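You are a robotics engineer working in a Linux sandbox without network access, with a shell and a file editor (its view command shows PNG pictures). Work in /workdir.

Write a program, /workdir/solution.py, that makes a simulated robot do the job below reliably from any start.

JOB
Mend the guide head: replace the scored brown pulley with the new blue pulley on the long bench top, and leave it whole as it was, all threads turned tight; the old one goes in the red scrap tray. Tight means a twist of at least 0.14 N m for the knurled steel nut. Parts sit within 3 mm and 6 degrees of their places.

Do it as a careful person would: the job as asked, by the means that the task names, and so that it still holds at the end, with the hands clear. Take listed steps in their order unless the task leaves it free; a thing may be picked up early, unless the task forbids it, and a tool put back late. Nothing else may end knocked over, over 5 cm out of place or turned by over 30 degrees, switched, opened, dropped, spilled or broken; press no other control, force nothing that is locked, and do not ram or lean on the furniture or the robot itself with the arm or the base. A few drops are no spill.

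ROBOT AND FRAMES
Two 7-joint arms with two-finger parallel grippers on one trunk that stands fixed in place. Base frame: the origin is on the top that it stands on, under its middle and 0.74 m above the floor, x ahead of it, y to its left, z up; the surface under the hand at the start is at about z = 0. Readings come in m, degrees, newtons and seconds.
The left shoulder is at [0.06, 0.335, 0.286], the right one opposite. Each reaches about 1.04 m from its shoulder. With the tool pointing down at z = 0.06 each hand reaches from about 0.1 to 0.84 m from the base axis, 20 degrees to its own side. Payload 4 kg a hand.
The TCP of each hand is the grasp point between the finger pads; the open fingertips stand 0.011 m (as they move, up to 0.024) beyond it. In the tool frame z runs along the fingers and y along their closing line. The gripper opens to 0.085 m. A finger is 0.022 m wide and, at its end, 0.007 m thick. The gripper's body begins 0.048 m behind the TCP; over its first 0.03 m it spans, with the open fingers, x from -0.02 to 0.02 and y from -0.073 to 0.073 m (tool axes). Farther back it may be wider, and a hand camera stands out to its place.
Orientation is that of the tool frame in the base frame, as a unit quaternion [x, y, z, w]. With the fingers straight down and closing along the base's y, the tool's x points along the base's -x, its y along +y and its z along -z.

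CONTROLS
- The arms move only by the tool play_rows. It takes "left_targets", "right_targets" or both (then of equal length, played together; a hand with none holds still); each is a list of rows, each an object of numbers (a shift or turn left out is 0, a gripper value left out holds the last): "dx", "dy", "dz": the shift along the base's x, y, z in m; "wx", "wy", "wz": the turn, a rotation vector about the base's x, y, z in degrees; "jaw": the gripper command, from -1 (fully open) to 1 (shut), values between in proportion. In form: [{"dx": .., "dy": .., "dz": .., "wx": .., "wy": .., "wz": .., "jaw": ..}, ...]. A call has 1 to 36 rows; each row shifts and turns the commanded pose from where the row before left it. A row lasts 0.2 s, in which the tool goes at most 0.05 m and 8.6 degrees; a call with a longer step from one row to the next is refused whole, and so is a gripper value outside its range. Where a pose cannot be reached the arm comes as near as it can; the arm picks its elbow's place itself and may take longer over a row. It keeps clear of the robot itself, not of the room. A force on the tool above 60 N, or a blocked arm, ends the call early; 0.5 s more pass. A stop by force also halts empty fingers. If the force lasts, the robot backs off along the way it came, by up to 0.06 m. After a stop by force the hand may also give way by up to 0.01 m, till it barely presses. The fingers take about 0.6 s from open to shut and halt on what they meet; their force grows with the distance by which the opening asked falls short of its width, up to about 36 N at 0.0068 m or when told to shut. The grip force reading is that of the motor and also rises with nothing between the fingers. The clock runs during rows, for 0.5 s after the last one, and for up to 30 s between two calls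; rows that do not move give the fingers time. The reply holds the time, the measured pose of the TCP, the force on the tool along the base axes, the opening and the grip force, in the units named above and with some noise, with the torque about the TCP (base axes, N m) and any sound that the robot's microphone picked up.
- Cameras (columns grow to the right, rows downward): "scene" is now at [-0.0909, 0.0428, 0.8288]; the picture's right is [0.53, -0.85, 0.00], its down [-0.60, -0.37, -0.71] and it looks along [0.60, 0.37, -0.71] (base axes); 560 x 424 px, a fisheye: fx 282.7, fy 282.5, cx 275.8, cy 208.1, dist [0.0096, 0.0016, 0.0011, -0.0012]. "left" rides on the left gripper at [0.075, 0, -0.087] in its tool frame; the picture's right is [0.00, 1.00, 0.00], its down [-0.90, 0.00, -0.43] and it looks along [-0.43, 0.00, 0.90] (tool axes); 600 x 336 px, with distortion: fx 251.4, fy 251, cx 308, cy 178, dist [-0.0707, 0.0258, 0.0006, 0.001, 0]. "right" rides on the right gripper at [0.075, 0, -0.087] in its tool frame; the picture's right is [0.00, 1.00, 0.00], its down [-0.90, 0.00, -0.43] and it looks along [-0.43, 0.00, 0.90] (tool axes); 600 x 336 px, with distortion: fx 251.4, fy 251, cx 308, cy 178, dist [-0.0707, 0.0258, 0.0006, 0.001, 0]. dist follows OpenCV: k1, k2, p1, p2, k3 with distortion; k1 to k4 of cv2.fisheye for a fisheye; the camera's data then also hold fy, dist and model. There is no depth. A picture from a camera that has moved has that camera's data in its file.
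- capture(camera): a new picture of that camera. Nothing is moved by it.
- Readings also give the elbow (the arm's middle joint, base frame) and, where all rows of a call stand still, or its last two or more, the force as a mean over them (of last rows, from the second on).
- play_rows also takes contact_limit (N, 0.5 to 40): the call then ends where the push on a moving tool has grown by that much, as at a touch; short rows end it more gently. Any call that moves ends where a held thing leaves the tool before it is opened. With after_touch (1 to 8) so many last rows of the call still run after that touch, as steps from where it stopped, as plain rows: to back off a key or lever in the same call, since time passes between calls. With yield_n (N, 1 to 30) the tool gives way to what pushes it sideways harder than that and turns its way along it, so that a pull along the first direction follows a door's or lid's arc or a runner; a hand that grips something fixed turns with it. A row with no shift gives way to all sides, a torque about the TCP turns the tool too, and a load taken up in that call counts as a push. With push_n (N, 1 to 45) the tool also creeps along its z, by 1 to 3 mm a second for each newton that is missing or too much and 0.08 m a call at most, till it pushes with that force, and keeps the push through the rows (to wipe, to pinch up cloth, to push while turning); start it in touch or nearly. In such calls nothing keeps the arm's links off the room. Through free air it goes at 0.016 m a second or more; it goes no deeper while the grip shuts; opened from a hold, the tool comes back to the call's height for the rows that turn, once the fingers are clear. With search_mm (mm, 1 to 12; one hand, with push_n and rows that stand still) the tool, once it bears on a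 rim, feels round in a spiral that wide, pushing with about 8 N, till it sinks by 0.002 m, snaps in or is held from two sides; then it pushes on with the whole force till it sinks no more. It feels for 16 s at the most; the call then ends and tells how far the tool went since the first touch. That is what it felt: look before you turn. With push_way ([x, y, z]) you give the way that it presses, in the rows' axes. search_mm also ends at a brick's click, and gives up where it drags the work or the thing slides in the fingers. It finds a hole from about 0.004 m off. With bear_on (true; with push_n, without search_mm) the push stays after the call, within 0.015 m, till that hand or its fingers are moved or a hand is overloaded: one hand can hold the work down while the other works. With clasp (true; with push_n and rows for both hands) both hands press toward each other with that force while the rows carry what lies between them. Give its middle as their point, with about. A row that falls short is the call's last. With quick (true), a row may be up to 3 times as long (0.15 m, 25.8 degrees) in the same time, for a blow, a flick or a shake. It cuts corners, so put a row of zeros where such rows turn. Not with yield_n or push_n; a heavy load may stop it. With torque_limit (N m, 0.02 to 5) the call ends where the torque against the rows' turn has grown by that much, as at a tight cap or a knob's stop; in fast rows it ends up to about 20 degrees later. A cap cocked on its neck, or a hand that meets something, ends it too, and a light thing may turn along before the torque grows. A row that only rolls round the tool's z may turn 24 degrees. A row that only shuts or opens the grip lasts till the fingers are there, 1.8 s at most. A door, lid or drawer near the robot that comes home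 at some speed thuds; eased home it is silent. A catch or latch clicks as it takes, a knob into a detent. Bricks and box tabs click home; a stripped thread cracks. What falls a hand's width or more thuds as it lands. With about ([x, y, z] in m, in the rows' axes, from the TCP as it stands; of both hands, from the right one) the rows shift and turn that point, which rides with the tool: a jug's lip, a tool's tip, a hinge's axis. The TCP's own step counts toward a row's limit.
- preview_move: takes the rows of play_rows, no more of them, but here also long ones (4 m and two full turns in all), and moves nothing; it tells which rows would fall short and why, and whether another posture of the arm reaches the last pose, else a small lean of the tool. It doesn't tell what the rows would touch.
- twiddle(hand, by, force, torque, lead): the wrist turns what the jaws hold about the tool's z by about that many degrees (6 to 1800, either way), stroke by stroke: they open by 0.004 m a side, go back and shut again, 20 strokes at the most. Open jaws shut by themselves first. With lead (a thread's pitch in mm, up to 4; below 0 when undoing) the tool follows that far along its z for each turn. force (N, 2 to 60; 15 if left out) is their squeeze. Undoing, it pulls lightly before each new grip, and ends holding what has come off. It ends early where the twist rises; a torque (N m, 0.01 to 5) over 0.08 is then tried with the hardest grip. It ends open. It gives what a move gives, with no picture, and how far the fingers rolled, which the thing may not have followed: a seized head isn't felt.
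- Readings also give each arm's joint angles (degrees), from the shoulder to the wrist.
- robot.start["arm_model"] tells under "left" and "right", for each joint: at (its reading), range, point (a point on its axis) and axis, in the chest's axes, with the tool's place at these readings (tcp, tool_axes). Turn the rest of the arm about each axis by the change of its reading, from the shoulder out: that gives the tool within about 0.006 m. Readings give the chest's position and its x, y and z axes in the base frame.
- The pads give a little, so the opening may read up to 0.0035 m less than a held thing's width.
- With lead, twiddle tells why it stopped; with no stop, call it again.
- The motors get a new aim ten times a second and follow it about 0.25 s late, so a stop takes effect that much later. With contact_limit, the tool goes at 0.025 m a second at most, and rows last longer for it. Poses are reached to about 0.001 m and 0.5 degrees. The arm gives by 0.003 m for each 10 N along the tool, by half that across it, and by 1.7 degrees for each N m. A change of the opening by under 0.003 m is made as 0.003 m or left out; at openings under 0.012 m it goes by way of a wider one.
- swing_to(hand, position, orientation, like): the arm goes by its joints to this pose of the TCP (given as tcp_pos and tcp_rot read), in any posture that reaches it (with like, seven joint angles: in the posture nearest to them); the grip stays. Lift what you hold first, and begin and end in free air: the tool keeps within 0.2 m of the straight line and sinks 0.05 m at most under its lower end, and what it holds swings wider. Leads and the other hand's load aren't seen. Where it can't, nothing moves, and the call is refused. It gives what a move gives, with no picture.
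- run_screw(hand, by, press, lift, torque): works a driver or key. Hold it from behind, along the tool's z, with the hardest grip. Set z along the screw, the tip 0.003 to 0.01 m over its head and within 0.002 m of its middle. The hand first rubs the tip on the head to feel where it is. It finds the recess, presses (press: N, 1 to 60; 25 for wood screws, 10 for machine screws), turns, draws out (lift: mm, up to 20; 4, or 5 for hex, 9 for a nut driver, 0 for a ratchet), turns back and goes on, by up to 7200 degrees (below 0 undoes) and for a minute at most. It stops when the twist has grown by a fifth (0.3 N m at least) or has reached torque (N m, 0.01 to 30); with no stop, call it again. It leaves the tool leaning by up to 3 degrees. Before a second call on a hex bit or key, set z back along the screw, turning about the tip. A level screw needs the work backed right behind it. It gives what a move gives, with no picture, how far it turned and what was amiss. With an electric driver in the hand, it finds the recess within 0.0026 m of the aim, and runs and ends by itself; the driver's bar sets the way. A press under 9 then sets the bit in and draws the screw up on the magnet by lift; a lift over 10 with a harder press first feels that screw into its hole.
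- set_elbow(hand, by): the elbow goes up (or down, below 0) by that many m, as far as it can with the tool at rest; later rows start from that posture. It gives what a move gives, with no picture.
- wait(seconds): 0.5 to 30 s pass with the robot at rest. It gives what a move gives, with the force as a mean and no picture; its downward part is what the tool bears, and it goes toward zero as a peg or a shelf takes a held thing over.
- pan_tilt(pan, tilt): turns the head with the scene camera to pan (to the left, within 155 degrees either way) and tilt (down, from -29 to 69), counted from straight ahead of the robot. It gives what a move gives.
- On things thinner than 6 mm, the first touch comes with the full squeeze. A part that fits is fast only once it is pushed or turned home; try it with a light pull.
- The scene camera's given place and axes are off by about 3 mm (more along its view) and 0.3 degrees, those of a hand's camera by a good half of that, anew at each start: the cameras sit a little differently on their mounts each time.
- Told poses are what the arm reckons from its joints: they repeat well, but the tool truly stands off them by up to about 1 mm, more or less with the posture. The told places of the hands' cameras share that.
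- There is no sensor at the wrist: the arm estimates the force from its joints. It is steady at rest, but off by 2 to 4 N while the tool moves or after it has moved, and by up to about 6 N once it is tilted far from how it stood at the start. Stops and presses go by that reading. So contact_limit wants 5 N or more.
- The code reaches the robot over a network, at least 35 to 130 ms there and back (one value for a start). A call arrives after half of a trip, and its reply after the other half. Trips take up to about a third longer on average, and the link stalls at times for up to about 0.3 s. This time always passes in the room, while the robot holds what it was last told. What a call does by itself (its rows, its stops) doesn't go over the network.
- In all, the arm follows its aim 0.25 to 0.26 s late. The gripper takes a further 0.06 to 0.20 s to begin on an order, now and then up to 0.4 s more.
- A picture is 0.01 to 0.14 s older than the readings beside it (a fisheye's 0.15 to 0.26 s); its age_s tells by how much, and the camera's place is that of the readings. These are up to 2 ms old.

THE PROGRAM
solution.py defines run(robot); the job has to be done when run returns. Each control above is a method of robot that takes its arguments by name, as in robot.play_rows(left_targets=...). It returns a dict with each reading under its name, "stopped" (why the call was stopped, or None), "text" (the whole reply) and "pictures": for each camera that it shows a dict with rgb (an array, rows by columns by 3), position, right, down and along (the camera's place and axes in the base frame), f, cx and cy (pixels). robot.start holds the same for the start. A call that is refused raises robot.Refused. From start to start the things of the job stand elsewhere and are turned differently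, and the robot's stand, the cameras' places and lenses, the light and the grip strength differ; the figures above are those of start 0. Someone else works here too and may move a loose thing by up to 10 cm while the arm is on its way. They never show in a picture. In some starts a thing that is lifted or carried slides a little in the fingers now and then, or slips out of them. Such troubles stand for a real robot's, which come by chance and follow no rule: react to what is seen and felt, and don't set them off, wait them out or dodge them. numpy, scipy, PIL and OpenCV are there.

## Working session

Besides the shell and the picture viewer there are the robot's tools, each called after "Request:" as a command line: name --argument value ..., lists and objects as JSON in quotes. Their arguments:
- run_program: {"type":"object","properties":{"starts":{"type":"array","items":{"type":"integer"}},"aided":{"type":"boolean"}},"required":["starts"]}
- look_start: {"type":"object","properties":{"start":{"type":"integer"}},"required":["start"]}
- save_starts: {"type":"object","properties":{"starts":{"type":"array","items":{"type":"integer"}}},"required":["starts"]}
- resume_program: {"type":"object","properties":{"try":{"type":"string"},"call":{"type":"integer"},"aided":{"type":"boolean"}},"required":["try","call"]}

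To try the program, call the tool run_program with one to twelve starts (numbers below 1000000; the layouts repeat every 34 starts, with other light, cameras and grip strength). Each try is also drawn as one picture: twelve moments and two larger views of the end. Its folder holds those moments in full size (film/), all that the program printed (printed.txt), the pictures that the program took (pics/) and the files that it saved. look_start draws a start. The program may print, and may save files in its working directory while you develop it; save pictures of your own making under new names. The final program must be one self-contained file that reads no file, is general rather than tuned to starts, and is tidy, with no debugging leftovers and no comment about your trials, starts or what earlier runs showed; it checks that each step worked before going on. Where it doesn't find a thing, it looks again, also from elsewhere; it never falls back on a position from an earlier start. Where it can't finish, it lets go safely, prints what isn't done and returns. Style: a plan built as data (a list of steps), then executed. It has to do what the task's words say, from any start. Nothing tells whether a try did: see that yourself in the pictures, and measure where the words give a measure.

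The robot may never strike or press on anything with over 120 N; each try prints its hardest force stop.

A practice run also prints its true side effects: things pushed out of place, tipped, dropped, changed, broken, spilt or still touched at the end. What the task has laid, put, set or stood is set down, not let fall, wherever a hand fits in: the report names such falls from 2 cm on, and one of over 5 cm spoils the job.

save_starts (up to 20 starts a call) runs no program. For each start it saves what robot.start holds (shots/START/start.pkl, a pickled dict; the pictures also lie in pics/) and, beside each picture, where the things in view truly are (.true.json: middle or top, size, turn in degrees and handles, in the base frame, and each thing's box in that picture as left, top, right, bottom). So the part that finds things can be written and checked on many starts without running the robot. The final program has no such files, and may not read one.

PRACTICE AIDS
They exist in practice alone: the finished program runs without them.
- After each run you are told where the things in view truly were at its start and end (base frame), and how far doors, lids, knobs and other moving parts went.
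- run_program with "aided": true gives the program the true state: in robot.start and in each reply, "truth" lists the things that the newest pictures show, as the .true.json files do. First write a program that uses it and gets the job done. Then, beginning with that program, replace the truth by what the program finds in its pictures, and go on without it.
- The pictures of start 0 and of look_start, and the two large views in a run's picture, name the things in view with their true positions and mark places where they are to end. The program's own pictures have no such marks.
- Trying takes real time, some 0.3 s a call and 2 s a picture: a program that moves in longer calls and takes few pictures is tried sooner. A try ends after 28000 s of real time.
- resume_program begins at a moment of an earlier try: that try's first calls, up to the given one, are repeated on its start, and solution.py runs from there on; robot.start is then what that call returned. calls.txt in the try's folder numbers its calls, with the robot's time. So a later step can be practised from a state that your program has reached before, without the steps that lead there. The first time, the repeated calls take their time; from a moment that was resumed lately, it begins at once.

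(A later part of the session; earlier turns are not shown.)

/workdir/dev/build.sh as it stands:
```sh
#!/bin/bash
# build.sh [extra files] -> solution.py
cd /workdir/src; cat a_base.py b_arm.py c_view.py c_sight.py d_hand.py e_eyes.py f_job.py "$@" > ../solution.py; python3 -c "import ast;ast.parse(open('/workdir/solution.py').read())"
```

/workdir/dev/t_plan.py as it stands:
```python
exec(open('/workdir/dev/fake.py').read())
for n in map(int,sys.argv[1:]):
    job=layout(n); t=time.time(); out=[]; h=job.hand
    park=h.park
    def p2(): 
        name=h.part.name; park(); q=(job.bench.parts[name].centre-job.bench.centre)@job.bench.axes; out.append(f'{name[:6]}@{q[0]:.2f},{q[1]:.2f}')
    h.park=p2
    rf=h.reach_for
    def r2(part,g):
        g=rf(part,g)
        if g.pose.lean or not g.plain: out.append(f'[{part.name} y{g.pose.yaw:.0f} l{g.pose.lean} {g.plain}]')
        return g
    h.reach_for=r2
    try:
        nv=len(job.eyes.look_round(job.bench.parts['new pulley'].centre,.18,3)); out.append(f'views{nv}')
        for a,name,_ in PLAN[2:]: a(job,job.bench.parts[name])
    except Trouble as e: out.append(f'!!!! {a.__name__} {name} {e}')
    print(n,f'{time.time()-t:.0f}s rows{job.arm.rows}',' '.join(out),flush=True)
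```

```bash
cd /workdir && dev/build.sh z_debug.py && python3 dev/t_plan.py 0 10 18 21 | cut -c1-250
```

```text
0 7s rows1177 views3 cap@0.04,0.08 far nu@0.06,-0.10 near n@-0.12,-0.10 bridge@0.08,0.14 spacer@0.14,-0.08
10 6s rows1525 views3 cap@-0.04,-0.10 far nu@0.06,0.10 [near nut y-230 l-10 True] near n@-0.12,-0.12 bridge@0.12,0.14 [spacer y-135 l-5 True] spacer@0.12,-0.08 [old pulley y-135 l-5 True] [new pulley y-210 l-5 True] [spacer y-135 l-5 True] [near nut 
18 10s rows1596 views3 cap@0.04,-0.08 far nu@0.06,0.10 [near nut y-230 l-10 True] near n@-0.16,-0.12 bridge@0.12,0.14 [spacer y-135 l-5 True] spacer@0.12,-0.08 [old pulley y-135 l-5 True] [new pulley y-165 l-25 True] new pu@-0.24,-0.14 [new pulley y-
21 20s rows1682 views3 cap@0.00,-0.08 far nu@0.06,0.10 near n@-0.08,-0.10 bridge@0.12,0.14 spacer@0.06,-0.10 [new pulley y-345 l-40 True] new pu@-0.26,-0.06 [new pulley y-150 l-5 True]
```

Request:
run_program --starts '[134,137,138,139,140,141,142,143,144,145,146,147]' --aided true

```text
start 134: the program ran to its end; ended at 745 s after 367 calls; force stops 0; side effects: none; picture: runs/029_start134/film.png
truly, at the start (base frame, m): blue pulley middle [0.379, 0.393, 0.039], turned -135.0 degrees; brass spacer middle [0.379, 0.393, 0.054], turned -135.0 degrees; blue pulley middle [0.221, 0.221, 0.009], turned 157.0 degrees; brass spacer middle [0.332, 0.346, 0.054], turned -135.0 degrees; blue pulley middle [0.286, 0.3, 0.039], turned -135.0 degrees; brass spacer middle [0.286, 0.3, 0.054], turned -135.0 degrees; black bridge bar middle [0.332, 0.346, 0.065], turned -135.0 degrees; knurled steel nut middle [0.379, 0.393, 0.078], turned -135.0 degrees; knurled steel nut middle [0.286, 0.3, 0.078], turned -135.0 degrees; yellow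 axle cap middle [0.332, 0.346, 0.077], turned -135.0 degrees; scored brown pulley middle [0.332, 0.346, 0.039], turned -135.0 degrees; head scrap top [0.544, 0.502, 0.004], turned -135.0 degrees; leaflet middle [0.448, 0.102, 0.133], turned -117.0 degrees; red scrap tray middle [0.544, 0.502, 0.018], turned -135.0 degrees
truly, at the end (base frame, m): blue pulley middle [0.379, 0.393, 0.039], turned -135.0 degrees; blue pulley middle [0.332, 0.347, 0.039], turned -67.0 degrees; blue pulley middle [0.286, 0.3, 0.039], turned -135.0 degrees; brass spacer middle [0.286, 0.3, 0.054], turned -135.0 degrees; black bridge bar middle [0.333, 0.346, 0.065], turned -135.0 degrees; knurled steel nut middle [0.379, 0.393, 0.078], turned -44.0 degrees; knurled steel nut middle [0.286, 0.3, 0.078], turned -55.0 degrees; yellow axle cap middle [0.332, 0.346, 0.077], turned -134.0 degrees; scored brown pulley middle [0.546, 0.503, 0.013], turned 165.0 degrees; head scrap top [0.544, 0.502, 0.004], turned -135.0 degrees; leaflet middle [0.448, 0.102, 0.133], turned -117.0 degrees; red scrap tray middle [0.544, 0.502, 0.018], turned -135.0 degrees
The guide head is mended.

start 137: the program ran to its end; ended at 898 s after 460 calls; force stops 0; side effects: none; picture: runs/029_start137/film.png
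truly, at the start (base frame, m): blue pulley middle [0.379, 0.393, 0.039], turned -135.0 degrees; blue pulley middle [0.178, 0.313, 0.009], turned 118.0 degrees; blue pulley middle [0.286, 0.3, 0.039], turned -135.0 degrees; black bridge bar middle [0.332, 0.346, 0.065], turned -135.0 degrees; knurled steel nut middle [0.379, 0.393, 0.078], turned -135.0 degrees; knurled steel nut middle [0.286, 0.3, 0.078], turned -135.0 degrees; yellow axle cap middle [0.332, 0.346, 0.077], turned -135.0 degrees; scored brown pulley middle [0.332, 0.346, 0.039], turned -135.0 degrees; head scrap top [0.544, 0.502, 0.004], turned -135.0 degrees; leaflet middle [0.55, 0.167, 0.133], turned -123.0 degrees; red scrap tray middle [0.544, 0.502, 0.018], turned -135.0 degrees
truly, at the end (base frame, m): blue pulley middle [0.379, 0.393, 0.039], turned -135.0 degrees; blue pulley middle [0.332, 0.346, 0.039], turned -145.0 degrees; blue pulley middle [0.286, 0.3, 0.039], turned -135.0 degrees; brass spacer middle [0.286, 0.3, 0.054], turned -135.0 degrees; black bridge bar middle [0.333, 0.347, 0.065], turned -135.0 degrees; knurled steel nut middle [0.379, 0.393, 0.078], turned -45.0 degrees; knurled steel nut middle [0.286, 0.3, 0.078], turned 138.0 degrees; yellow axle cap middle [0.332, 0.346, 0.077], turned -135.0 degrees; scored brown pulley middle [0.542, 0.503, 0.013], turned -75.0 degrees; head scrap top [0.544, 0.502, 0.004], turned -135.0 degrees; leaflet middle [0.551, 0.167, 0.133], turned -123.0 degrees; red scrap tray middle [0.544, 0.502, 0.018], turned -135.0 degrees
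the near nut slipped out of the fingers
the new pulley did not go on
The guide head is mended.

start 138: the program ran to its end; ended at 816 s after 371 calls; force stops 0; side effects: none; picture: runs/029_start138/film.png
truly, at the start (base frame, m): blue pulley middle [0.379, 0.393, 0.039], turned -135.0 degrees; blue pulley middle [0.058, 0.207, 0.009], turned -137.0 degrees; blue pulley middle [0.286, 0.3, 0.039], turned -135.0 degrees; brass spacer middle [0.286, 0.3, 0.054], turned -135.0 degrees; black bridge bar middle [0.332, 0.346, 0.065], turned -135.0 degrees; knurled steel nut middle [0.379, 0.393, 0.078], turned -135.0 degrees; knurled steel nut middle [0.286, 0.3, 0.078], turned -135.0 degrees; yellow axle cap middle [0.332, 0.346, 0.077], turned -135.0 degrees; scored brown pulley middle [0.332, 0.346, 0.039], turned -135.0 degrees; head scrap top [0.544, 0.502, 0.004], turned -135.0 degrees; leaflet middle [0.434, 0.113, 0.133], turned -127.0 degrees; red scrap tray middle [0.544, 0.502, 0.018], turned -135.0 degrees
truly, at the end (base frame, m): blue pulley middle [0.379, 0.393, 0.039], turned -135.0 degrees; blue pulley middle [0.333, 0.347, 0.039], turned -60.0 degrees; blue pulley middle [0.286, 0.3, 0.039], turned -135.0 degrees; brass spacer middle [0.286, 0.3, 0.054], turned -135.0 degrees; black bridge bar middle [0.333, 0.347, 0.065], turned -135.0 degrees; knurled steel nut middle [0.379, 0.393, 0.078], turned -46.0 degrees; knurled steel nut middle [0.286, 0.3, 0.078], turned -54.0 degrees; yellow axle cap middle [0.332, 0.346, 0.077], turned -135.0 degrees; scored brown pulley middle [0.546, 0.505, 0.013], turned -75.0 degrees; head scrap top [0.544, 0.502, 0.004], turned -135.0 degrees; leaflet middle [0.434, 0.113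, 0.133], turned -127.0 degrees; red scrap tray middle [0.544, 0.502, 0.018], turned -135.0 degrees
The guide head is mended.

start 139: the program ran to its end; ended at 780 s after 386 calls; force stops 0; side effects: none; picture: runs/029_start139/film.png
truly, at the start (base frame, m): blue pulley middle [0.379, 0.393, 0.039], turned -135.0 degrees; blue pulley middle [0.206, 0.334, 0.009], turned 44.0 degrees; blue pulley middle [0.286, 0.3, 0.039], turned -135.0 degrees; brass spacer middle [0.286, 0.3, 0.054], turned -135.0 degrees; black bridge bar middle [0.332, 0.346, 0.065], turned -135.0 degrees; knurled steel nut middle [0.379, 0.393, 0.078], turned -135.0 degrees; knurled steel nut middle [0.286, 0.3, 0.078], turned -135.0 degrees; yellow axle cap middle [0.332, 0.346, 0.077], turned -135.0 degrees; scored brown pulley middle [0.332, 0.346, 0.039], turned -135.0 degrees; head scrap top [0.544, 0.502, 0.004], turned -135.0 degrees; leaflet middle [0.431, 0.081, 0.133], turned -124.0 degrees; red scrap tray middle [0.544, 0.502, 0.018], turned -135.0 degrees
truly, at the end (base frame, m): blue pulley middle [0.379, 0.393, 0.039], turned -135.0 degrees; blue pulley middle [0.332, 0.347, 0.039], turned 134.0 degrees; blue pulley middle [0.286, 0.3, 0.039], turned -135.0 degrees; brass spacer middle [0.286, 0.3, 0.054], turned -135.0 degrees; black bridge bar middle [0.333, 0.346, 0.065], turned -135.0 degrees; knurled steel nut middle [0.379, 0.393, 0.078], turned -41.0 degrees; knurled steel nut middle [0.286, 0.3, 0.078], turned -52.0 degrees; yellow axle cap middle [0.332, 0.346, 0.077], turned -133.0 degrees; scored brown pulley middle [0.545, 0.502, 0.013], turned 165.0 degrees; head scrap top [0.544, 0.502, 0.004], turned -135.0 degrees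; leaflet middle [0.431, 0.081, 0.133], turned -124.0 degrees; red scrap tray middle [0.544, 0.502, 0.018], turned -135.0 degrees
the fingers did not find the far nut
The guide head is mended.

start 140: the program ran to its end; ended at 714 s after 349 calls; force stops 0; side effects: none; picture: runs/029_start140/film.png
truly, at the start (base frame, m): blue pulley middle [0.379, 0.393, 0.039], turned -135.0 degrees; brass spacer middle [0.379, 0.393, 0.054], turned -135.0 degrees; blue pulley middle [0.302, 0.461, 0.009], turned -68.0 degrees; blue pulley middle [0.286, 0.3, 0.039], turned -135.0 degrees; brass spacer middle [0.286, 0.3, 0.054], turned -135.0 degrees; black bridge bar middle [0.332, 0.346, 0.065], turned -135.0 degrees; knurled steel nut middle [0.379, 0.393, 0.078], turned -135.0 degrees; knurled steel nut middle [0.286, 0.3, 0.078], turned -135.0 degrees; yellow axle cap middle [0.332, 0.346, 0.077], turned -135.0 degrees; scored brown pulley middle [0.332, 0.346, 0.039], turned -135.0 degrees; head scrap top [0.544, 0.502, 0.004], turned -135.0 degrees; leaflet middle [0.424, 0.115, 0.133], turned -133.0 degrees; red scrap tray middle [0.544, 0.502, 0.018], turned -135.0 degrees
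truly, at the end (base frame, m): blue pulley middle [0.379, 0.393, 0.039], turned -135.0 degrees; blue pulley middle [0.333, 0.346, 0.039], turned -67.0 degrees; blue pulley middle [0.286, 0.3, 0.039], turned -135.0 degrees; black bridge bar middle [0.333, 0.347, 0.065], turned -135.0 degrees; knurled steel nut middle [0.379, 0.393, 0.078], turned -46.0 degrees; knurled steel nut middle [0.286, 0.3, 0.078], turned -51.0 degrees; yellow axle cap middle [0.332, 0.346, 0.077], turned -135.0 degrees; scored brown pulley middle [0.542, 0.502, 0.013], turned -75.0 degrees; head scrap top [0.544, 0.502, 0.004], turned -135.0 degrees; leaflet middle [0.424, 0.115, 0.133], turned -133.0 degrees; red scrap tray middle [0.544, 0.502, 0.018], turned -135.0 degrees
The guide head is mended.

start 141: the program ran to its end; ended at 806 s after 404 calls; force stops 0; side effects: none; picture: runs/029_start141/film.png
truly, at the start (base frame, m): blue pulley middle [0.379, 0.393, 0.039], turned -135.0 degrees; blue pulley middle [0.187, 0.337, 0.009], turned -26.0 degrees; blue pulley middle [0.286, 0.3, 0.039], turned -135.0 degrees; brass spacer middle [0.286, 0.3, 0.054], turned -135.0 degrees; black bridge bar middle [0.332, 0.346, 0.065], turned -135.0 degrees; knurled steel nut middle [0.379, 0.393, 0.078], turned -135.0 degrees; knurled steel nut middle [0.286, 0.3, 0.078], turned -135.0 degrees; yellow axle cap middle [0.332, 0.346, 0.077], turned -135.0 degrees; scored brown pulley middle [0.332, 0.346, 0.039], turned -135.0 degrees; head scrap top [0.317, 0.476, 0.004], turned 54.0 degrees; red scrap tray middle [0.317, 0.476, 0.018], turned 54.0 degrees; leaflet middle [0.569, 0.223, 0.133], turned -142.0 degrees
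truly, at the end (base frame, m): blue pulley middle [0.379, 0.393, 0.039], turned -135.0 degrees; blue pulley middle [0.333, 0.346, 0.039], turned 60.0 degrees; blue pulley middle [0.286, 0.3, 0.039], turned -135.0 degrees; brass spacer middle [0.286, 0.3, 0.054], turned -135.0 degrees; black bridge bar middle [0.332, 0.346, 0.065], turned -135.0 degrees; knurled steel nut middle [0.379, 0.393, 0.078], turned -53.0 degrees; knurled steel nut middle [0.286, 0.3, 0.078], turned -55.0 degrees; yellow axle cap middle [0.332, 0.346, 0.077], turned -136.0 degrees; scored brown pulley middle [0.318, 0.476, 0.013], turned 180.0 degrees; head scrap top [0.317, 0.476, 0.004], turned 54.0 degrees; red scrap tray middle [0.317, 0.476, 0.018], turned 54.0 degrees; leaflet middle [0.569, 0.223, 0.133], turned -142.0 degrees
the new pulley did not go on
The guide head is mended.

start 142: the program ran to its end; ended at 816 s after 404 calls; force stops 0; side effects: none; picture: runs/029_start142/film.png
truly, at the start (base frame, m): blue pulley middle [0.379, 0.393, 0.039], turned -135.0 degrees; blue pulley middle [0.23, 0.387, 0.009], turned 38.0 degrees; blue pulley middle [0.286, 0.3, 0.039], turned -135.0 degrees; black bridge bar middle [0.332, 0.346, 0.065], turned -135.0 degrees; knurled steel nut middle [0.379, 0.393, 0.078], turned -135.0 degrees; knurled steel nut middle [0.286, 0.3, 0.078], turned -135.0 degrees; yellow axle cap middle [0.332, 0.346, 0.077], turned -135.0 degrees; scored brown pulley middle [0.332, 0.346, 0.039], turned -135.0 degrees; head scrap top [0.544, 0.502, 0.004], turned -135.0 degrees; red scrap tray middle [0.544, 0.502, 0.018], turned -135.0 degrees; leaflet middle [0.577, 0.207, 0.133], turned -128.0 degrees
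truly, at the end (base frame, m): blue pulley middle [0.379, 0.393, 0.039], turned -135.0 degrees; blue pulley middle [0.332, 0.346, 0.039], turned 58.0 degrees; blue pulley middle [0.286, 0.3, 0.039], turned -135.0 degrees; brass spacer middle [0.286, 0.3, 0.054], turned -135.0 degrees; black bridge bar middle [0.333, 0.347, 0.065], turned -135.0 degrees; knurled steel nut middle [0.379, 0.393, 0.078], turned -45.0 degrees; knurled steel nut middle [0.286, 0.3, 0.078], turned -50.0 degrees; yellow axle cap middle [0.332, 0.346, 0.077], turned -135.0 degrees; scored brown pulley middle [0.545, 0.502, 0.013], turned -75.0 degrees; head scrap top [0.544, 0.502, 0.004], turned -135.0 degrees; leaflet middle [0.577, 0.207, 0.133], turned -128.0 degrees; red scrap tray middle [0.544, 0.502, 0.018], turned -135.0 degrees
the new pulley slipped out of the fingers
The guide head is mended.

start 143: the program ran to its end; ended at 722 s after 348 calls; force stops 0; side effects: none; picture: runs/029_start143/film.png
truly, at the start (base frame, m): blue pulley middle [0.414, 0.429, 0.039], turned -135.0 degrees; blue pulley middle [0.34, 0.252, 0.009], turned -5.0 degrees; blue pulley middle [0.321, 0.335, 0.039], turned -135.0 degrees; black bridge bar middle [0.368, 0.382, 0.065], turned -135.0 degrees; knurled steel nut middle [0.414, 0.429, 0.078], turned -135.0 degrees; knurled steel nut middle [0.321, 0.335, 0.078], turned -135.0 degrees; yellow axle cap middle [0.368, 0.382, 0.077], turned -135.0 degrees; scored brown pulley middle [0.368, 0.382, 0.039], turned -135.0 degrees; head scrap top [0.58, 0.537, 0.004], turned -135.0 degrees; leaflet middle [0.586, 0.218, 0.133], turned -150.0 degrees; red scrap tray middle [0.58, 0.537, 0.018], turned -135.0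 degrees
truly, at the end (base frame, m): blue pulley middle [0.414, 0.429, 0.039], turned -135.0 degrees; blue pulley middle [0.368, 0.382, 0.039], turned -81.0 degrees; blue pulley middle [0.321, 0.335, 0.039], turned -135.0 degrees; brass spacer middle [0.321, 0.335, 0.054], turned -135.0 degrees; black bridge bar middle [0.368, 0.381, 0.065], turned -135.0 degrees; knurled steel nut middle [0.414, 0.429, 0.078], turned -42.0 degrees; knurled steel nut middle [0.321, 0.335, 0.078], turned -54.0 degrees; yellow axle cap middle [0.368, 0.381, 0.078], turned -134.0 degrees; scored brown pulley middle [0.582, 0.537, 0.013], turned 160.0 degrees; head scrap top [0.58, 0.537, 0.004], turned -135.0 degrees; leaflet middle [0.586, 0.218, 0.133], turned -150.0 degrees; red scrap tray middle [0.58, 0.537, 0.018], turned -135.0 degrees
The guide head is mended.

start 144: the program ran to its end; ended at 825 s after 413 calls; force stops 0; side effects: none; picture: runs/029_start144/film.png
truly, at the start (base frame, m): blue pulley middle [0.379, 0.393, 0.039], turned -135.0 degrees; blue pulley middle [0.445, 0.349, 0.009], turned -106.0 degrees; blue pulley middle [0.286, 0.3, 0.039], turned -135.0 degrees; black bridge bar middle [0.332, 0.346, 0.065], turned -135.0 degrees; knurled steel nut middle [0.379, 0.393, 0.078], turned -135.0 degrees; knurled steel nut middle [0.286, 0.3, 0.078], turned -135.0 degrees; yellow axle cap middle [0.332, 0.346, 0.077], turned -135.0 degrees; scored brown pulley middle [0.332, 0.346, 0.039], turned -135.0 degrees; head scrap top [0.544, 0.502, 0.004], turned -135.0 degrees; leaflet middle [0.509, 0.165, 0.133], turned -131.0 degrees; red scrap tray middle [0.544, 0.502, 0.018], turned -135.0 degrees
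truly, at the end (base frame, m): blue pulley middle [0.379, 0.393, 0.039], turned -135.0 degrees; blue pulley middle [0.332, 0.346, 0.039], turned -31.0 degrees; blue pulley middle [0.286, 0.3, 0.039], turned -135.0 degrees; black bridge bar middle [0.332, 0.346, 0.065], turned -135.0 degrees; knurled steel nut middle [0.379, 0.393, 0.078], turned -29.0 degrees; knurled steel nut middle [0.286, 0.3, 0.078], turned -53.0 degrees; yellow axle cap middle [0.332, 0.346, 0.077], turned -135.0 degrees; scored brown pulley middle [0.544, 0.503, 0.013], turned 171.0 degrees; head scrap top [0.544, 0.502, 0.004], turned -135.0 degrees; leaflet middle [0.509, 0.165, 0.133], turned -131.0 degrees; red scrap tray middle [0.544, 0.502, 0.018], turned -135.0 degrees
the bridge slipped out of the fingers
the fingers did not find the spacer
The guide head is mended.

start 145: the program ran to its end; ended at 767 s after 396 calls; force stops 0; side effects: none; picture: runs/029_start145/film.png
truly, at the start (base frame, m): blue pulley middle [0.414, 0.429, 0.039], turned -135.0 degrees; blue pulley middle [0.12, 0.252, 0.009], turned -130.0 degrees; blue pulley middle [0.321, 0.335, 0.039], turned -135.0 degrees; brass spacer middle [0.321, 0.335, 0.054], turned -135.0 degrees; black bridge bar middle [0.368, 0.382, 0.065], turned -135.0 degrees; knurled steel nut middle [0.414, 0.429, 0.078], turned -135.0 degrees; knurled steel nut middle [0.321, 0.335, 0.078], turned -135.0 degrees; yellow axle cap middle [0.368, 0.382, 0.077], turned -135.0 degrees; scored brown pulley middle [0.368, 0.382, 0.039], turned -135.0 degrees; head scrap top [0.58, 0.537, 0.004], turned -135.0 degrees; leaflet middle [0.443, 0.177, 0.133], turned -117.0 degrees; red scrap tray middle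 [0.58, 0.537, 0.018], turned -135.0 degrees
truly, at the end (base frame, m): blue pulley middle [0.414, 0.429, 0.039], turned -135.0 degrees; blue pulley middle [0.368, 0.382, 0.039], turned -39.0 degrees; blue pulley middle [0.321, 0.335, 0.039], turned -135.0 degrees; brass spacer middle [0.321, 0.335, 0.054], turned -135.0 degrees; black bridge bar middle [0.368, 0.381, 0.065], turned -135.0 degrees; knurled steel nut middle [0.414, 0.429, 0.078], turned -47.0 degrees; knurled steel nut middle [0.321, 0.335, 0.078], turned -75.0 degrees; yellow axle cap middle [0.368, 0.382, 0.077], turned -134.0 degrees; scored brown pulley middle [0.578, 0.539, 0.013], turned -75.0 degrees; head scrap top [0.58, 0.537, 0.004], turned -135.0 degrees; leaflet middle [0.443, 0.177, 0.133], turned -117.0 degrees; red scrap tray middle [0.58, 0.537, 0.018], turned -135.0 degrees
The guide head is mended.

start 146: the program ran to its end; ended at 936 s after 405 calls; force stops 0; side effects: none; picture: runs/029_start146/film.png
truly, at the start (base frame, m): blue pulley middle [0.344, 0.429, 0.039], turned -135.0 degrees; brass spacer middle [0.344, 0.429, 0.054], turned -135.0 degrees; blue pulley middle [0.376, 0.354, 0.009], turned 120.0 degrees; brass spacer middle [0.297, 0.382, 0.054], turned -135.0 degrees; blue pulley middle [0.25, 0.335, 0.039], turned -135.0 degrees; brass spacer middle [0.25, 0.335, 0.054], turned -135.0 degrees; black bridge bar middle [0.297, 0.382, 0.065], turned -135.0 degrees; knurled steel nut middle [0.344, 0.429, 0.078], turned -135.0 degrees; knurled steel nut middle [0.25, 0.335, 0.078], turned -135.0 degrees; yellow axle cap middle [0.297, 0.382, 0.077], turned -135.0 degrees; scored brown pulley middle [0.297, 0.382, 0.039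], turned -135.0 degrees; head scrap top [0.509, 0.537, 0.004], turned -135.0 degrees; leaflet middle [0.494, 0.168, 0.133], turned -123.0 degrees; red scrap tray middle [0.509, 0.537, 0.018], turned -135.0 degrees
truly, at the end (base frame, m): blue pulley middle [0.344, 0.429, 0.039], turned -135.0 degrees; blue pulley middle [0.297, 0.381, 0.039], turned -91.0 degrees; blue pulley middle [0.25, 0.335, 0.039], turned -135.0 degrees; brass spacer middle [0.25, 0.335, 0.054], turned -135.0 degrees; black bridge bar middle [0.297, 0.382, 0.065], turned -135.0 degrees; knurled steel nut middle [0.344, 0.429, 0.078], turned -47.0 degrees; knurled steel nut middle [0.25, 0.335, 0.078], turned -93.0 degrees; yellow axle cap middle [0.297, 0.382, 0.077], turned -135.0 degrees; scored brown pulley middle [0.509, 0.538, 0.013], turned 165.0 degrees; head scrap top [0.509, 0.537, 0.004], turned -135.0 degrees; leaflet middle [0.494, 0.168, 0.133], turned -123.0 degrees; red scrap tray middle [0.509, 0.537, 0.018], turned -135.0 degrees
the near nut slipped out of the fingers
The guide head is mended.

start 147: the program ran to its end; ended at 699 s after 352 calls; force stops 0; side effects: none; picture: runs/029_start147/film.png
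truly, at the start (base frame, m): blue pulley middle [0.379, 0.393, 0.039], turned -135.0 degrees; blue pulley middle [0.267, 0.472, 0.009], turned 86.0 degrees; brass spacer middle [0.332, 0.346, 0.054], turned -135.0 degrees; blue pulley middle [0.286, 0.3, 0.039], turned -135.0 degrees; brass spacer middle [0.286, 0.3, 0.054], turned -135.0 degrees; black bridge bar middle [0.332, 0.346, 0.065], turned -135.0 degrees; knurled steel nut middle [0.379, 0.393, 0.078], turned -135.0 degrees; knurled steel nut middle [0.286, 0.3, 0.078], turned -135.0 degrees; yellow axle cap middle [0.332, 0.346, 0.077], turned -135.0 degrees; scored brown pulley middle [0.332, 0.346, 0.039], turned -135.0 degrees; head scrap top [0.544, 0.502, 0.004], turned -135.0 degrees; leaflet middle [0.533, 0.153, 0.133], turned -130.0 degrees; red scrap tray middle [0.544, 0.502, 0.018], turned -135.0 degrees
truly, at the end (base frame, m): blue pulley middle [0.379, 0.393, 0.039], turned -135.0 degrees; blue pulley middle [0.332, 0.346, 0.039], turned 88.0 degrees; blue pulley middle [0.286, 0.3, 0.039], turned -135.0 degrees; brass spacer middle [0.286, 0.3, 0.054], turned -135.0 degrees; black bridge bar middle [0.333, 0.347, 0.065], turned -135.0 degrees; knurled steel nut middle [0.379, 0.393, 0.078], turned -52.0 degrees; knurled steel nut middle [0.286, 0.3, 0.078], turned -53.0 degrees; yellow axle cap middle [0.332, 0.346, 0.077], turned -136.0 degrees; scored brown pulley middle [0.543, 0.503, 0.013], turned -75.0 degrees; head scrap top [0.544, 0.502, 0.004], turned -135.0 degrees; leaflet middle [0.533, 0.153, 0.133], turned -130.0 degrees; red scrap tray middle [0.544, 0.502, 0.018], turned -135.0 degrees
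The guide head is mended.
```

```bash
cd /workdir; ls; ls runs | tail -20; wc -l src/*; cat dev/build.sh
```

```text
dev
old
pics
runs
shots
solution.py
src
start0
028_start0
028_start1
028_start10
028_start134
028_start18
028_start2
028_start21
028_start3
029_start134
029_start137
029_start138
029_start139
029_start140
029_start141
029_start142
029_start143
029_start144
029_start145
029_start146
029_start147
  316 src/a_base.py
  255 src/b_arm.py
  248 src/c_sight.py
  211 src/c_view.py
  338 src/d_hand.py
  160 src/e_eyes.py
  274 src/f_job.py
   30 src/x_roam.py
   82 src/y_drop.py
  152 src/z_debug.py
 2066 total
#!/bin/bash
# build.sh [extra files] -> solution.py
cd /workdir/src; cat a_base.py b_arm.py c_view.py c_sight.py d_hand.py e_eyes.py f_job.py "$@" > ../solution.py; python3 -c "import ast;ast.parse(open('/workdir/solution.py').read())"
```

```bash
cd /workdir; cat src/a_base.py src/b_arm.py
```

```text
"""Mend the guide head: swap its scored pulley for the new one and build it up again.

The left arm does the work and measures with its own camera; the right arm only stands
clear. Lengths are in metres and angles in degrees, in the robot's base frame.
"""
import re
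from dataclasses import dataclass, field, replace
from functools import cached_property, lru_cache
from heapq import heapify, heappop, heappush
from itertools import chain, islice, product, takewhile

import cv2
import numpy as np
from scipy.optimize import least_squares
from scipy.spatial.transform import Rotation

UP = np.array([0.0, 0.0, 1.0])
RANDOM = np.random.default_rng(0)


class Trouble(Exception):
    """A step did not come out as it should."""


# ------------------------------------------------------------------------------ geometry

def about_z(angle):
    c, s = np.cos(np.radians(angle)), np.sin(np.radians(angle))
    return np.array([[c, -s, 0.0], [s, c, 0.0], [0.0, 0.0, 1.0]])


def about_y(angle):
    c, s = np.cos(np.radians(angle)), np.sin(np.radians(angle))
    return np.array([[c, 0.0, s], [0.0, 1.0, 0.0], [-s, 0.0, c]])


def wrap(angle, period=360.0):
    return (angle + period / 2) % period - period / 2


def bearing(vector):
    return float(np.degrees(np.arctan2(vector[1], vector[0])))


def level(point, z=0.0):
    return np.array([point[0], point[1], z])


def apart(a, b):
    """The distance between two points as seen from above."""
    return float(np.hypot(a[0] - b[0], a[1] - b[1]))


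def unit(vectors):
    return vectors / (np.linalg.norm(vectors, axis=-1, keepdims=True) + 1e-12)


def best_first(options, surcharge):
    """Yield the items of (cost, item) pairs, the cheapest first.

    An item's surcharge is only reckoned when its turn comes; None rules it out.
    """
    queue = [(cost, index, False, item) for index, (cost, item) in enumerate(options)]
    heapify(queue)
    while queue:
        cost, index, charged, item = heappop(queue)
        if charged:
            yield item
        elif (extra := surcharge(item)) is not None:
            heappush(queue, (cost + extra, index, True, item))


@dataclass(frozen=True, eq=False)
class Solid:
    """A prism with rounded corners; `foot` is the middle of its underside."""
    foot: np.ndarray
    length: float
    width: float
    height: float
    axes: np.ndarray = field(default_factory=lambda: np.eye(3))
    corner: float = 0.0
    slope: float = 0.0      # how far its long sides lean in, per unit of height

    def distance(self, points):
        q = (points - self.foot) @ self.axes
        x = np.abs(q[..., 0]) - self.length / 2 + self.corner
        y = np.abs(q[..., 1]) - self.width / 2 + self.corner + self.slope * q[..., 2]
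        y = y / np.hypot(1.0, self.slope)
        side = np.hypot(np.maximum(x, 0), np.maximum(y, 0)) + np.minimum(np.maximum(x, y), 0)
        side = side - self.corner
        cover = np.abs(q[..., 2] - self.height / 2) - self.height / 2
        return (np.hypot(np.maximum(side, 0), np.maximum(cover, 0))
                + np.minimum(np.maximum(side, cover), 0))

    def outline(self, spacing):
        """Points round its underside, and the outward normals there."""
        a, b = self.length / 2 - self.corner, self.width / 2 - self.corner
        points, normals = [], []
        for quarter, (x, y) in enumerate([(a, b), (-a, b), (-a, -b), (a, -b)]):
            turn = about_z(90 * quarter)
            count = int(np.ceil(self.corner * np.pi / 2 / spacing))
            for k in range(count):
                normals.append(turn @ about_z(90 * (k + 0.5) / count)[:, 0])
                points.append([x, y, 0] + self.corner * normals[-1])
            side = 2 * (b if quarter % 2 else a)
            count = int(round(side / spacing))
            for k in range(count):
                normals.append(turn[:, 1])
                points.append([x, y, 0] + turn @ [-side * (k + 0.5) / count, self.corner, 0])
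        return self.foot + np.array(points) @ self.axes.T, np.array(normals) @ self.axes.T

    def rims(self, spacing):
        """Points round its underside and round its top."""
        lower = self.outline(spacing)[0]
        return np.vstack([lower, lower + self.height * self.axes[:, 2]])

    def moved(self, shift, axes):
        return replace(self, foot=shift + axes @ self.foot, axes=axes @ self.axes)


def disc(foot, diameter, height):
    return Solid(np.asarray(foot, float), diameter, diameter, height, corner=diameter / 2)


def distances(solids, points, within=0.05):
    """How far each point is from the nearest solid, told exactly up to `within`."""
    least = np.full(points.shape[:-1], within)
    flat = points.reshape(-1, 3)
    low, high = flat.min(axis=0, initial=9.0), flat.max(axis=0, initial=-9.0)
    for solid in solids:
        reach = np.linalg.norm([solid.length / 2, solid.width / 2, solid.height]) + within
        if np.linalg.norm(solid.foot - np.clip(solid.foot, low, high)) < reach:
            least = np.minimum(least, solid.distance(points))
    return least


# ------------------------------------------------------------------ the head and its parts

@dataclass(frozen=True, eq=False)
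class Kind:
    """The shape of a part, about its own middle, and how it is fitted and held."""
    length: float
    width: float
    height: float
    colour: str
    seat: float             # height of its underside when it is fitted
    toe: float              # how far above its underside the fingertips hold it
    upper: tuple = ()       # circles on its upper face, as (offset along it, diameter)
    lower: tuple = ()       # circles on its lower face
    collar: tuple = ()      # diameter and height of a narrower foot
    bevel: float = 0.0      # how far its rims show below its upper face
    proud: float = 0.0      # how far above its seat it rests when it is merely put on
    knurled: bool = False

    @property
    def reversible(self):
        return self.upper == self.lower and not self.collar

    @property
    def oblong(self):
        return self.length > self.width

    @property
    def tiers(self):
        foot, step = -UP * self.height / 2, self.collar[1] if self.collar else 0.0
        body = Solid(foot + step * UP, self.length, self.width, self.height - step,
                     corner=self.width / 2)
        return [body] + ([disc(foot, *self.collar)] if self.collar else [])

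    @cached_property
    def skin(self):
        """Points on its rims and along the middle of its faces."""
        spine = product(np.arange(-11, 12) * 0.006 if self.oblong else [0], [0],
                        (-self.height / 2, self.height / 2))
        return np.vstack([tier.rims(0.004) for tier in self.tiers] + list(spine))

    @cached_property
    def core(self):
        """Points well inside it."""
        body = self.tiers[0]
        inner = replace(body, foot=body.foot + body.height / 2 * UP, length=self.length - 0.3 * self.width,
                        width=0.7 * self.width, corner=0.35 * self.width)
        return inner.outline(min(self.length / 4, 0.015))[0]

    def extent(self, axes, direction):
        """How far it reaches from its middle in a direction."""
        return (self.skin @ (direction @ axes)).max()


AXLE_GAP = 0.066
AXLE_TOP = {-1: 0.084, 0: 0.0775, 1: 0.084}
HUB = ((0.0, 0.022), (0.0, 0.0105))
HOLES = tuple((axle * AXLE_GAP, 0.0095) for axle in AXLE_TOP)
PULLEY = Kind(0.050, 0.050, 0.018, 'blue', 0.030, 0.003, HUB, HUB, bevel=0.0008)
SCORED = replace(PULLEY, colour='brown')
SPACER = Kind(0.018, 0.018, 0.012, 'yellow', 0.048, 0.0015, ((0.0, 0.0115),), ((0.0, 0.0115),))
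BRIDGE = Kind(0.164, 0.024, 0.009, 'black', 0.060, 0.0015, HOLES, HOLES)
NUT = Kind(0.0245, 0.0245, 0.018, 'steel', 0.069, 0.005, ((0.0, 0.0074),), ((0.0, 0.0074),),
           (0.015, 0.0055), proud=0.0085, knurled=True)
CAP = Kind(0.0185, 0.0185, 0.015, 'yellow', 0.069, 0.003, (), ((0.0, 0.009),),
           bevel=0.002, proud=0.002)
BENCH_TOP = Solid(np.array([0.0, 0.0, -0.1]), 4.0, 4.0, 0.1)
PITCH = 0.00125
THREAD_TURNS = 6.0
TRAY_SIZE = (0.13, 0.10, 0.035)
TRAY_FLOOR = 0.004
LEAFLET_SIZE = (0.42, 0.31, 0.268)     # a wedge on its leaning face
LEAFLET_SLOPE = 0.577
WORK_DEPTH = 0.34       # from the head to the back of the bench, where the hand keeps out


def standing(solids):
    """The solids without the bench top."""
    return [solid for solid in solids if solid is not BENCH_TOP]


@dataclass(eq=False)
class Part:
    name: str
    kind: Kind
    axle: int                   # -1 near, 0 middle, 1 far
    state: str = 'fitted'       # or 'loose', 'held', 'lost', 'scrapped'
    centre: np.ndarray = None
    axes: np.ndarray = field(default_factory=lambda: np.eye(3))

    @property
    def solids(self):
        return [tier.moved(self.centre, self.axes) for tier in self.kind.tiers]

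    @property
    def tilt(self):
        return float(np.degrees(np.arccos(np.clip(self.axes[2, 2], -1, 1))))

    def gap_to(self, solids):
        points = self.centre + np.vstack([self.kind.skin, self.kind.core]) @ self.axes.T
        return distances(solids, points).min()


class Bench:
    """What is known about the things on the bench."""

    def __init__(self):
        self.centre, self.axes = None, None     # of the head; its x runs to the far end
        self.tray = None
        self.leaflet = None
        self.parts = {part.name: part for part in [
            Part('near pulley', PULLEY, -1), Part('far pulley', PULLEY, 1),
            Part('old pulley', SCORED, 0), Part('new pulley', PULLEY, 0, 'lost'),
            Part('near spacer', SPACER, -1), Part('far spacer', SPACER, 1),
            Part('spacer', SPACER, 0), Part('bridge', BRIDGE, 0),
            Part('near nut', NUT, -1), Part('far nut', NUT, 1), Part('cap', CAP, 0)]}

    @property
    def yaw(self):
        return bearing(self.axes[:, 0])

    def on_head(self, along, across=0.0, z=0.0):
        return self.centre + self.axes @ [along, across, z]

    def seat_of(self, part):
        """Where the middle of a part belongs."""
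        return self.on_head(part.axle * AXLE_GAP, z=part.kind.seat + part.kind.height / 2)

    def rest_of(self, part):
        """Where its middle comes to rest when it is merely put on."""
        return self.seat_of(part) + part.kind.proud * UP

    def seated(self, part):
        """A part as it would be when fitted."""
        return replace(part, centre=self.seat_of(part), axes=self.axes)

    def put_head(self, centre, yaw):
        self.centre, self.axes = centre, about_z(yaw)
        for part in self.those('fitted'):
            part.centre, part.axes = self.seat_of(part), self.axes

    def those(self, *states):
        return [part for part in self.parts.values() if part.state in states]

    def frame(self):
        """The fixed parts of the head: plate, bar, clamps and axles."""
        solids = [Solid(self.centre, 0.27, 0.08, 0.008, self.axes),
                  Solid(self.centre, 0.206, 0.056, 0.024, self.axes)]
        solids += [Solid(self.on_head(end * 0.113), 0.03, 0.02, 0.028, self.axes) for end in (-1, 1)]
        return solids + [disc(self.on_head(axle * AXLE_GAP), 0.008, top)
                         for axle, top in AXLE_TOP.items()]

    def tray_walls(self):
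        length, width, height = TRAY_SIZE
        walls = [wall for side in (-0.5, 0.5) for wall in (
            Solid(np.array([side * length, 0, 0]), 0.005, width, height),
            Solid(np.array([0, side * width, 0]), length, 0.005, height))]
        walls.append(Solid(np.zeros(3), length, width, TRAY_FLOOR))
        return [wall.moved(self.tray.foot, self.tray.axes) for wall in walls]

    def surroundings(self):
        """What stands about the head, loose parts aside."""
        solids = [BENCH_TOP, COLUMN, TRUNK, RIGHT_HAND] + (self.tray_walls() if self.tray else [])
        if self.leaflet:
            side = np.sign((self.leaflet.foot - self.centre) @ self.axes[:, 1])
            beyond = Solid(self.on_head(0, side * (WORK_DEPTH + 0.5)), 4.0, 1.0, 2.0, self.axes)
            solids += [self.leaflet, beyond]
        return solids

    def fixed(self, but=None):
        if self.centre is None:
            return self.surroundings()
        return self.surroundings() + self.frame() + self.solids_of(self.those('fitted', 'scrapped'), but)

    def everything(self, but=None):
        return self.fixed(but) + self.solids_of(self.those('loose'), but)

    @staticmethod
    def solids_of(parts, but=None):
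        return [solid for part in parts if but is None or part.name != but.name
                for solid in part.solids]


# ------------------------------------------------------------------------------- the arm

SHOULDER = np.array([0.06, 0.335, 0.286])
COLUMN = disc([0.06, 0.332, 0.0], 0.094, 0.36)
TRUNK = disc([0.0, 0.0, 0.0], 0.11, 0.8)
RIGHT_HAND = disc([0.25, -0.15, 0.39], 0.22, 0.6)        # where it stands clear
UPPER_ARM, FOREARM, TOOL_LENGTH = 0.4207, 0.3144, 0.3095
FULL_OPENING = 0.085
GIVE = 0.0003           # how far the arm yields along the tool for each newton
LENS = np.array([0.075, 0.0, -0.087])       # the hand camera's place in the tool frame
GAZE = np.array([-0.428, 0.0, 0.904])


@dataclass(frozen=True, eq=False)
class Pose:
    """A pose of the tool: pointing down, leant about its closing line, turned by yaw.

    Yaw is not wrapped, so it also tells how far the wrist is wound.
    """
    at: np.ndarray
    yaw: float
    lean: float = 0.0

    @cached_property
    def axes(self):
        c, s = np.cos(np.radians(self.lean)), np.sin(np.radians(self.lean))
        return about_z(self.yaw) @ np.array([[-c, 0, -s], [0, 1, 0], [s, 0, -c]])

    def shifted(self, by):
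        return replace(self, at=self.at + by)

    def raised(self, by):
        return self.shifted(by * UP)

    def turned(self, by, pivot):
        return Pose(pivot + about_z(by) @ (self.at - pivot), self.yaw + by, self.lean)

    @property
    def hanging(self):
        """The upright pose under the same wrist."""
        return Pose(level(self.wrist, self.at[2]), self.yaw)

    @property
    def winding(self):
        """About what the last joint reads in this pose."""
        return bearing(self.wrist - SHOULDER) - 180 - self.yaw

    @cached_property
    def wrist(self):
        return self.at - TOOL_LENGTH * self.axes[:, 2]

    @property
    def elbow(self):
        """The highest place that the elbow can have in this pose."""
        span = np.linalg.norm(self.wrist - SHOULDER)
        way, along = (self.wrist - SHOULDER) / span, (UPPER_ARM ** 2 - FOREARM ** 2 + span ** 2) / (2 * span)
        return SHOULDER + along * way + np.sqrt(max(UPPER_ARM ** 2 - along ** 2, 0)) * unit(UP - way[2] * way)

    @property
    def strain(self):
        """What it costs that the forearm comes near the trunk."""
        return 30 * max(0.25 - np.hypot(*self.elbow[:2]), 0.25 - np.hypot(*self.wrist[:2]), 0)

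    def in_reach(self, winding=150, spare=0.0):
        """Whether the arm gets here with its elbow up and its wrist far from flipping over."""
        span = self.wrist - SHOULDER
        if not (0.254 + spare < np.linalg.norm(span) < 0.71 - spare and np.hypot(*span[:2]) > 0.12
                and np.hypot(*self.wrist[:2]) > 0.125 + spare):
            return False
        x, y, z = unit(self.wrist - self.elbow) @ self.axes      # the forearm, as the tool sees it
        twist = wrap(bearing([x, -y]) - self.winding)
        return z > -0.4 and abs(twist) < 75 and abs(self.winding + twist) < winding


def fingertip(opening):
    """How far the fingertips stand beyond the TCP."""
    return float(np.interp(opening, [0.025, 0.05, 0.065, 0.085], [0.024, 0.021, 0.0175, 0.011]))


@lru_cache(maxsize=None)
def hand_points(opening):
    """Points on the skin of the gripper and its cameras, in the tool frame."""
    tip, inner = fingertip(opening), opening / 2
    outer = max(inner + 0.033, 0.06)
    boxes = [((-0.011, 0.011), (inner, inner + 0.007), (tip, tip)),
             ((-0.011, 0.011), (inner, inner + 0.013), (tip - 0.036, tip - 0.012)),
             ((-0.02, 0.02), (inner + 0.01, inner + 0.033), (tip - 0.036, tip - 0.036)),
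             ((-0.02, 0.02), (outer, outer), (-0.085, -0.035)),
             ((-0.02, 0.02), (0.0, outer), (-0.048, -0.048)),
             ((0.04, 0.1), (0.0, 0.022), (-0.078, -0.078)),
             ((0.1, 0.1), (0.0, 0.022), (-0.12, -0.09)),
             ((0.09, 0.09), (0.0, 0.046), (-0.175, -0.135))]
    half = [point for box in boxes for point in product(
        *(np.linspace(low, high, int(np.ceil((high - low) / 0.0125)) + 1) for low, high in box))]
    half += [(0.048 * np.cos(a), 0.048 * np.sin(a), -back)
             for a in np.radians(range(0, 181, 30)) for back in np.arange(0.078, 0.32, 0.03)]
    return np.vstack([half, np.array(half) * [1, -1, 1]])


def between(start, goal, bulge=0.0):
    """Poses a row apart from start to goal, with the wrist on an arc round the shoulder."""
    a, b = start.wrist - SHOULDER, goal.wrist - SHOULDER

    def on_arc(t):
        pose = Pose((1 - t) * start.at + t * goal.at, (1 - t) * start.yaw + t * goal.yaw,
                    (1 - t) * start.lean + t * goal.lean)
        radius = (1 - t) * np.hypot(*a[:2]) + t * np.hypot(*b[:2]) + bulge * np.sin(np.pi * t)
        wrist = SHOULDER + radius * about_z(bearing(a) + t * wrap(bearing(b) - bearing(a)))[:, 0]
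        return pose.shifted(level(wrist - pose.wrist))

    steps = np.linalg.norm(np.diff([on_arc(t).at for t in np.linspace(0, 1, 9)], axis=0), axis=1)
    count = int(np.ceil(max(1, 8 * steps.max() / 0.03,
                            np.hypot(goal.yaw - start.yaw, goal.lean - start.lean) / 8)))
    return [on_arc(t) for t in np.arange(1, count + 1) / count]


def line(start, goal, step):
    count = int(np.ceil(max(1, np.linalg.norm(goal.at - start.at) / step,
                            np.hypot(goal.yaw - start.yaw, goal.lean - start.lean) / 8)))
    return [Pose((1 - t) * start.at + t * goal.at, (1 - t) * start.yaw + t * goal.yaw,
                 (1 - t) * start.lean + t * goal.lean) for t in np.arange(1, count + 1) / count]


def roundabout_ways(start, goal, clear):
    """Ways through poses drawn at random, grown from both ends till they meet."""
    def numbers(pose):
        return np.array([*pose.at, pose.yaw / 500, pose.lean / 500])

    def grow(tree, aim):
        way = min(tree, key=lambda way: np.linalg.norm(numbers(way[-1]) - numbers(aim)))
        steps = line(way[-1], aim, 0.016)
        taken = list(takewhile(clear, steps))
        tree.append(way + taken + taken[-1:])
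        return len(taken) == len(steps)

    ends = [numbers(pose) for pose in (start, goal, start.hanging, goal.hanging)]
    low = np.min(ends, axis=0) - [0.1, 0.1, 0, 0.1, 0]
    high = np.max(ends, axis=0) + [0.1, 0.1, 0.15, 0.1, 0]
    outward, inward = trees = [[start]], [[goal]]
    for *at, yaw, lean in RANDOM.uniform(low, high, (400, 5)):
        trees = trees[::-1]
        grow(trees[0], Pose(np.array(at), 500 * yaw, 500 * lean))
        if grow(trees[1], trees[0][-1][-1]):
            yield outward[-1] + inward[-1][::-1]


class Arm:
    """Turns lists of poses into rows and keeps track of the commanded pose."""

    def __init__(self, robot, side):
        self.robot, self.side, self.reply = robot, side, robot.start
        self.snaps = 0
        self.home = Pose(self.at, Pose(self.at, 0.0).winding - self.read('joint angles')[6])
        self.pose = self.home
        self.resume()

    def read(self, name):
        return self.reply[f'{self.side}_{name}']

    @property
    def at(self):
        return np.array(self.read('tcp_pos'))

    @property
    def opening(self):
        return self.read('width')

    @property
    def axes(self):
        return Rotation.from_quat(self.read('tcp_rot')).as_matrix()

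    def resume(self):
        """Go on from the measured pose."""
        self.aim, self.aim_axes = self.at, self.axes
        yaw = self.pose.yaw + wrap(bearing(self.axes[:, 1]) - 90 - self.pose.yaw)
        self.pose = Pose(self.at, yaw, np.degrees(np.arcsin(self.axes[2, 0])))

    def rows_for(self, poses):
        rows, aim, axes = [], self.aim, self.aim_axes
        for pose in poses:
            shift = np.round(pose.at - aim, 4)
            turn = np.round(Rotation.from_matrix(pose.axes @ axes.T).as_rotvec(degrees=True), 1)
            aim, axes = aim + shift, Rotation.from_rotvec(turn, degrees=True).as_matrix() @ axes
            rows.append(dict(zip(('dx', 'dy', 'dz', 'wx', 'wy', 'wz'), map(float, [*shift, *turn]))))
        return rows, aim, axes

    def can_follow(self, poses):
        rows = self.rows_for(poses[::-int(np.ceil(len(poses) / 36))][::-1])[0]
        try:
            reply = self.robot.preview_move(**{f'{self.side}_targets': rows})
        except self.robot.Refused:
            return False
        return 'fall short' not in reply['text']

    def play(self, poses, opening=None, **options):
        """Set the jaws, then play one row for each pose; returns why it stopped early."""
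        for first in range(0, max(len(poses), 1), 32):
            batch = poses[first:first + 32]
            rows, aim, axes = self.rows_for(batch)
            if rows and np.linalg.norm([rows[0][turn] for turn in ('wx', 'wy', 'wz')]) > 8.5:
                rows[:1] = [{name: value / 4 for name, value in rows[0].items()}] * 4
            if opening is not None and first == 0:
                rows.insert(0, {'jaw': 1 - 2 * min(opening, FULL_OPENING) / FULL_OPENING})
            self.reply = self.robot.play_rows(**{f'{self.side}_targets': rows}, **options)
            self.snaps += bool(re.search(r'heard:.*(snap|click)', self.reply['text']))
            passed = [self.pose] + batch
            self.aim, self.aim_axes, self.pose = aim, axes, passed[-1]
            if self.reply['stopped'] or 'push_n' in options:
                self.pose = min(passed, key=lambda pose: np.linalg.norm(pose.axes - self.axes))
                self.resume()
                self.aim = self.aim - GIVE * self.read('force')[2] * UP * ('push_n' in options)
                return self.reply['stopped']
        return None

    def settle(self):
        """In free air, take half of a small error into the reckoned aim, and all of a large one."""
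        error = Rotation.from_matrix(self.axes @ self.aim_axes.T).as_rotvec()
        if np.linalg.norm(self.at - self.aim) > 0.008:
            return self.resume()
        share = 0.5 if np.linalg.norm(self.at - self.aim) < 0.002 and np.linalg.norm(error) < 0.02 else 1
        self.aim = self.aim + share * (self.at - self.aim)
        self.aim_axes = Rotation.from_rotvec(share * error).as_matrix() @ self.aim_axes

    @property
    def sag(self):
        return self.pose.elbow[2] - self.read('elbow')[2]

    @property
    def tangled(self):
        """Whether the shoulder or the wrist has flipped over."""
        joints = self.read('joint angles')
        swung = joints[0] + bearing(self.pose.wrist - SHOULDER)
        return self.sag > 0.2 or abs(swung) > 130 or abs(joints[4]) > 130 or joints[5] < 0

    def raise_elbow(self):
        if self.sag > 0.08:
            self.reply = self.robot.set_elbow(hand=self.side, by=round(min(self.sag - 0.01, 0.4), 3))
            self.settle()

    def swing_home(self):
        start, side = self.robot.start, self.side
        self.reply = self.robot.swing_to(hand=side, position=start[f'{side}_tcp_pos'],
                                         orientation=start[f'{side}_tcp_rot'],
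                                         like=start[f'{side}_joint angles'])
        self.pose = self.home
        self.resume()

    def move(self, goal, step=0.03, **options):
        return self.play(line(self.pose, goal, step), **options)

    def set_jaws(self, opening):
        self.play([], opening)
        return self.opening
```

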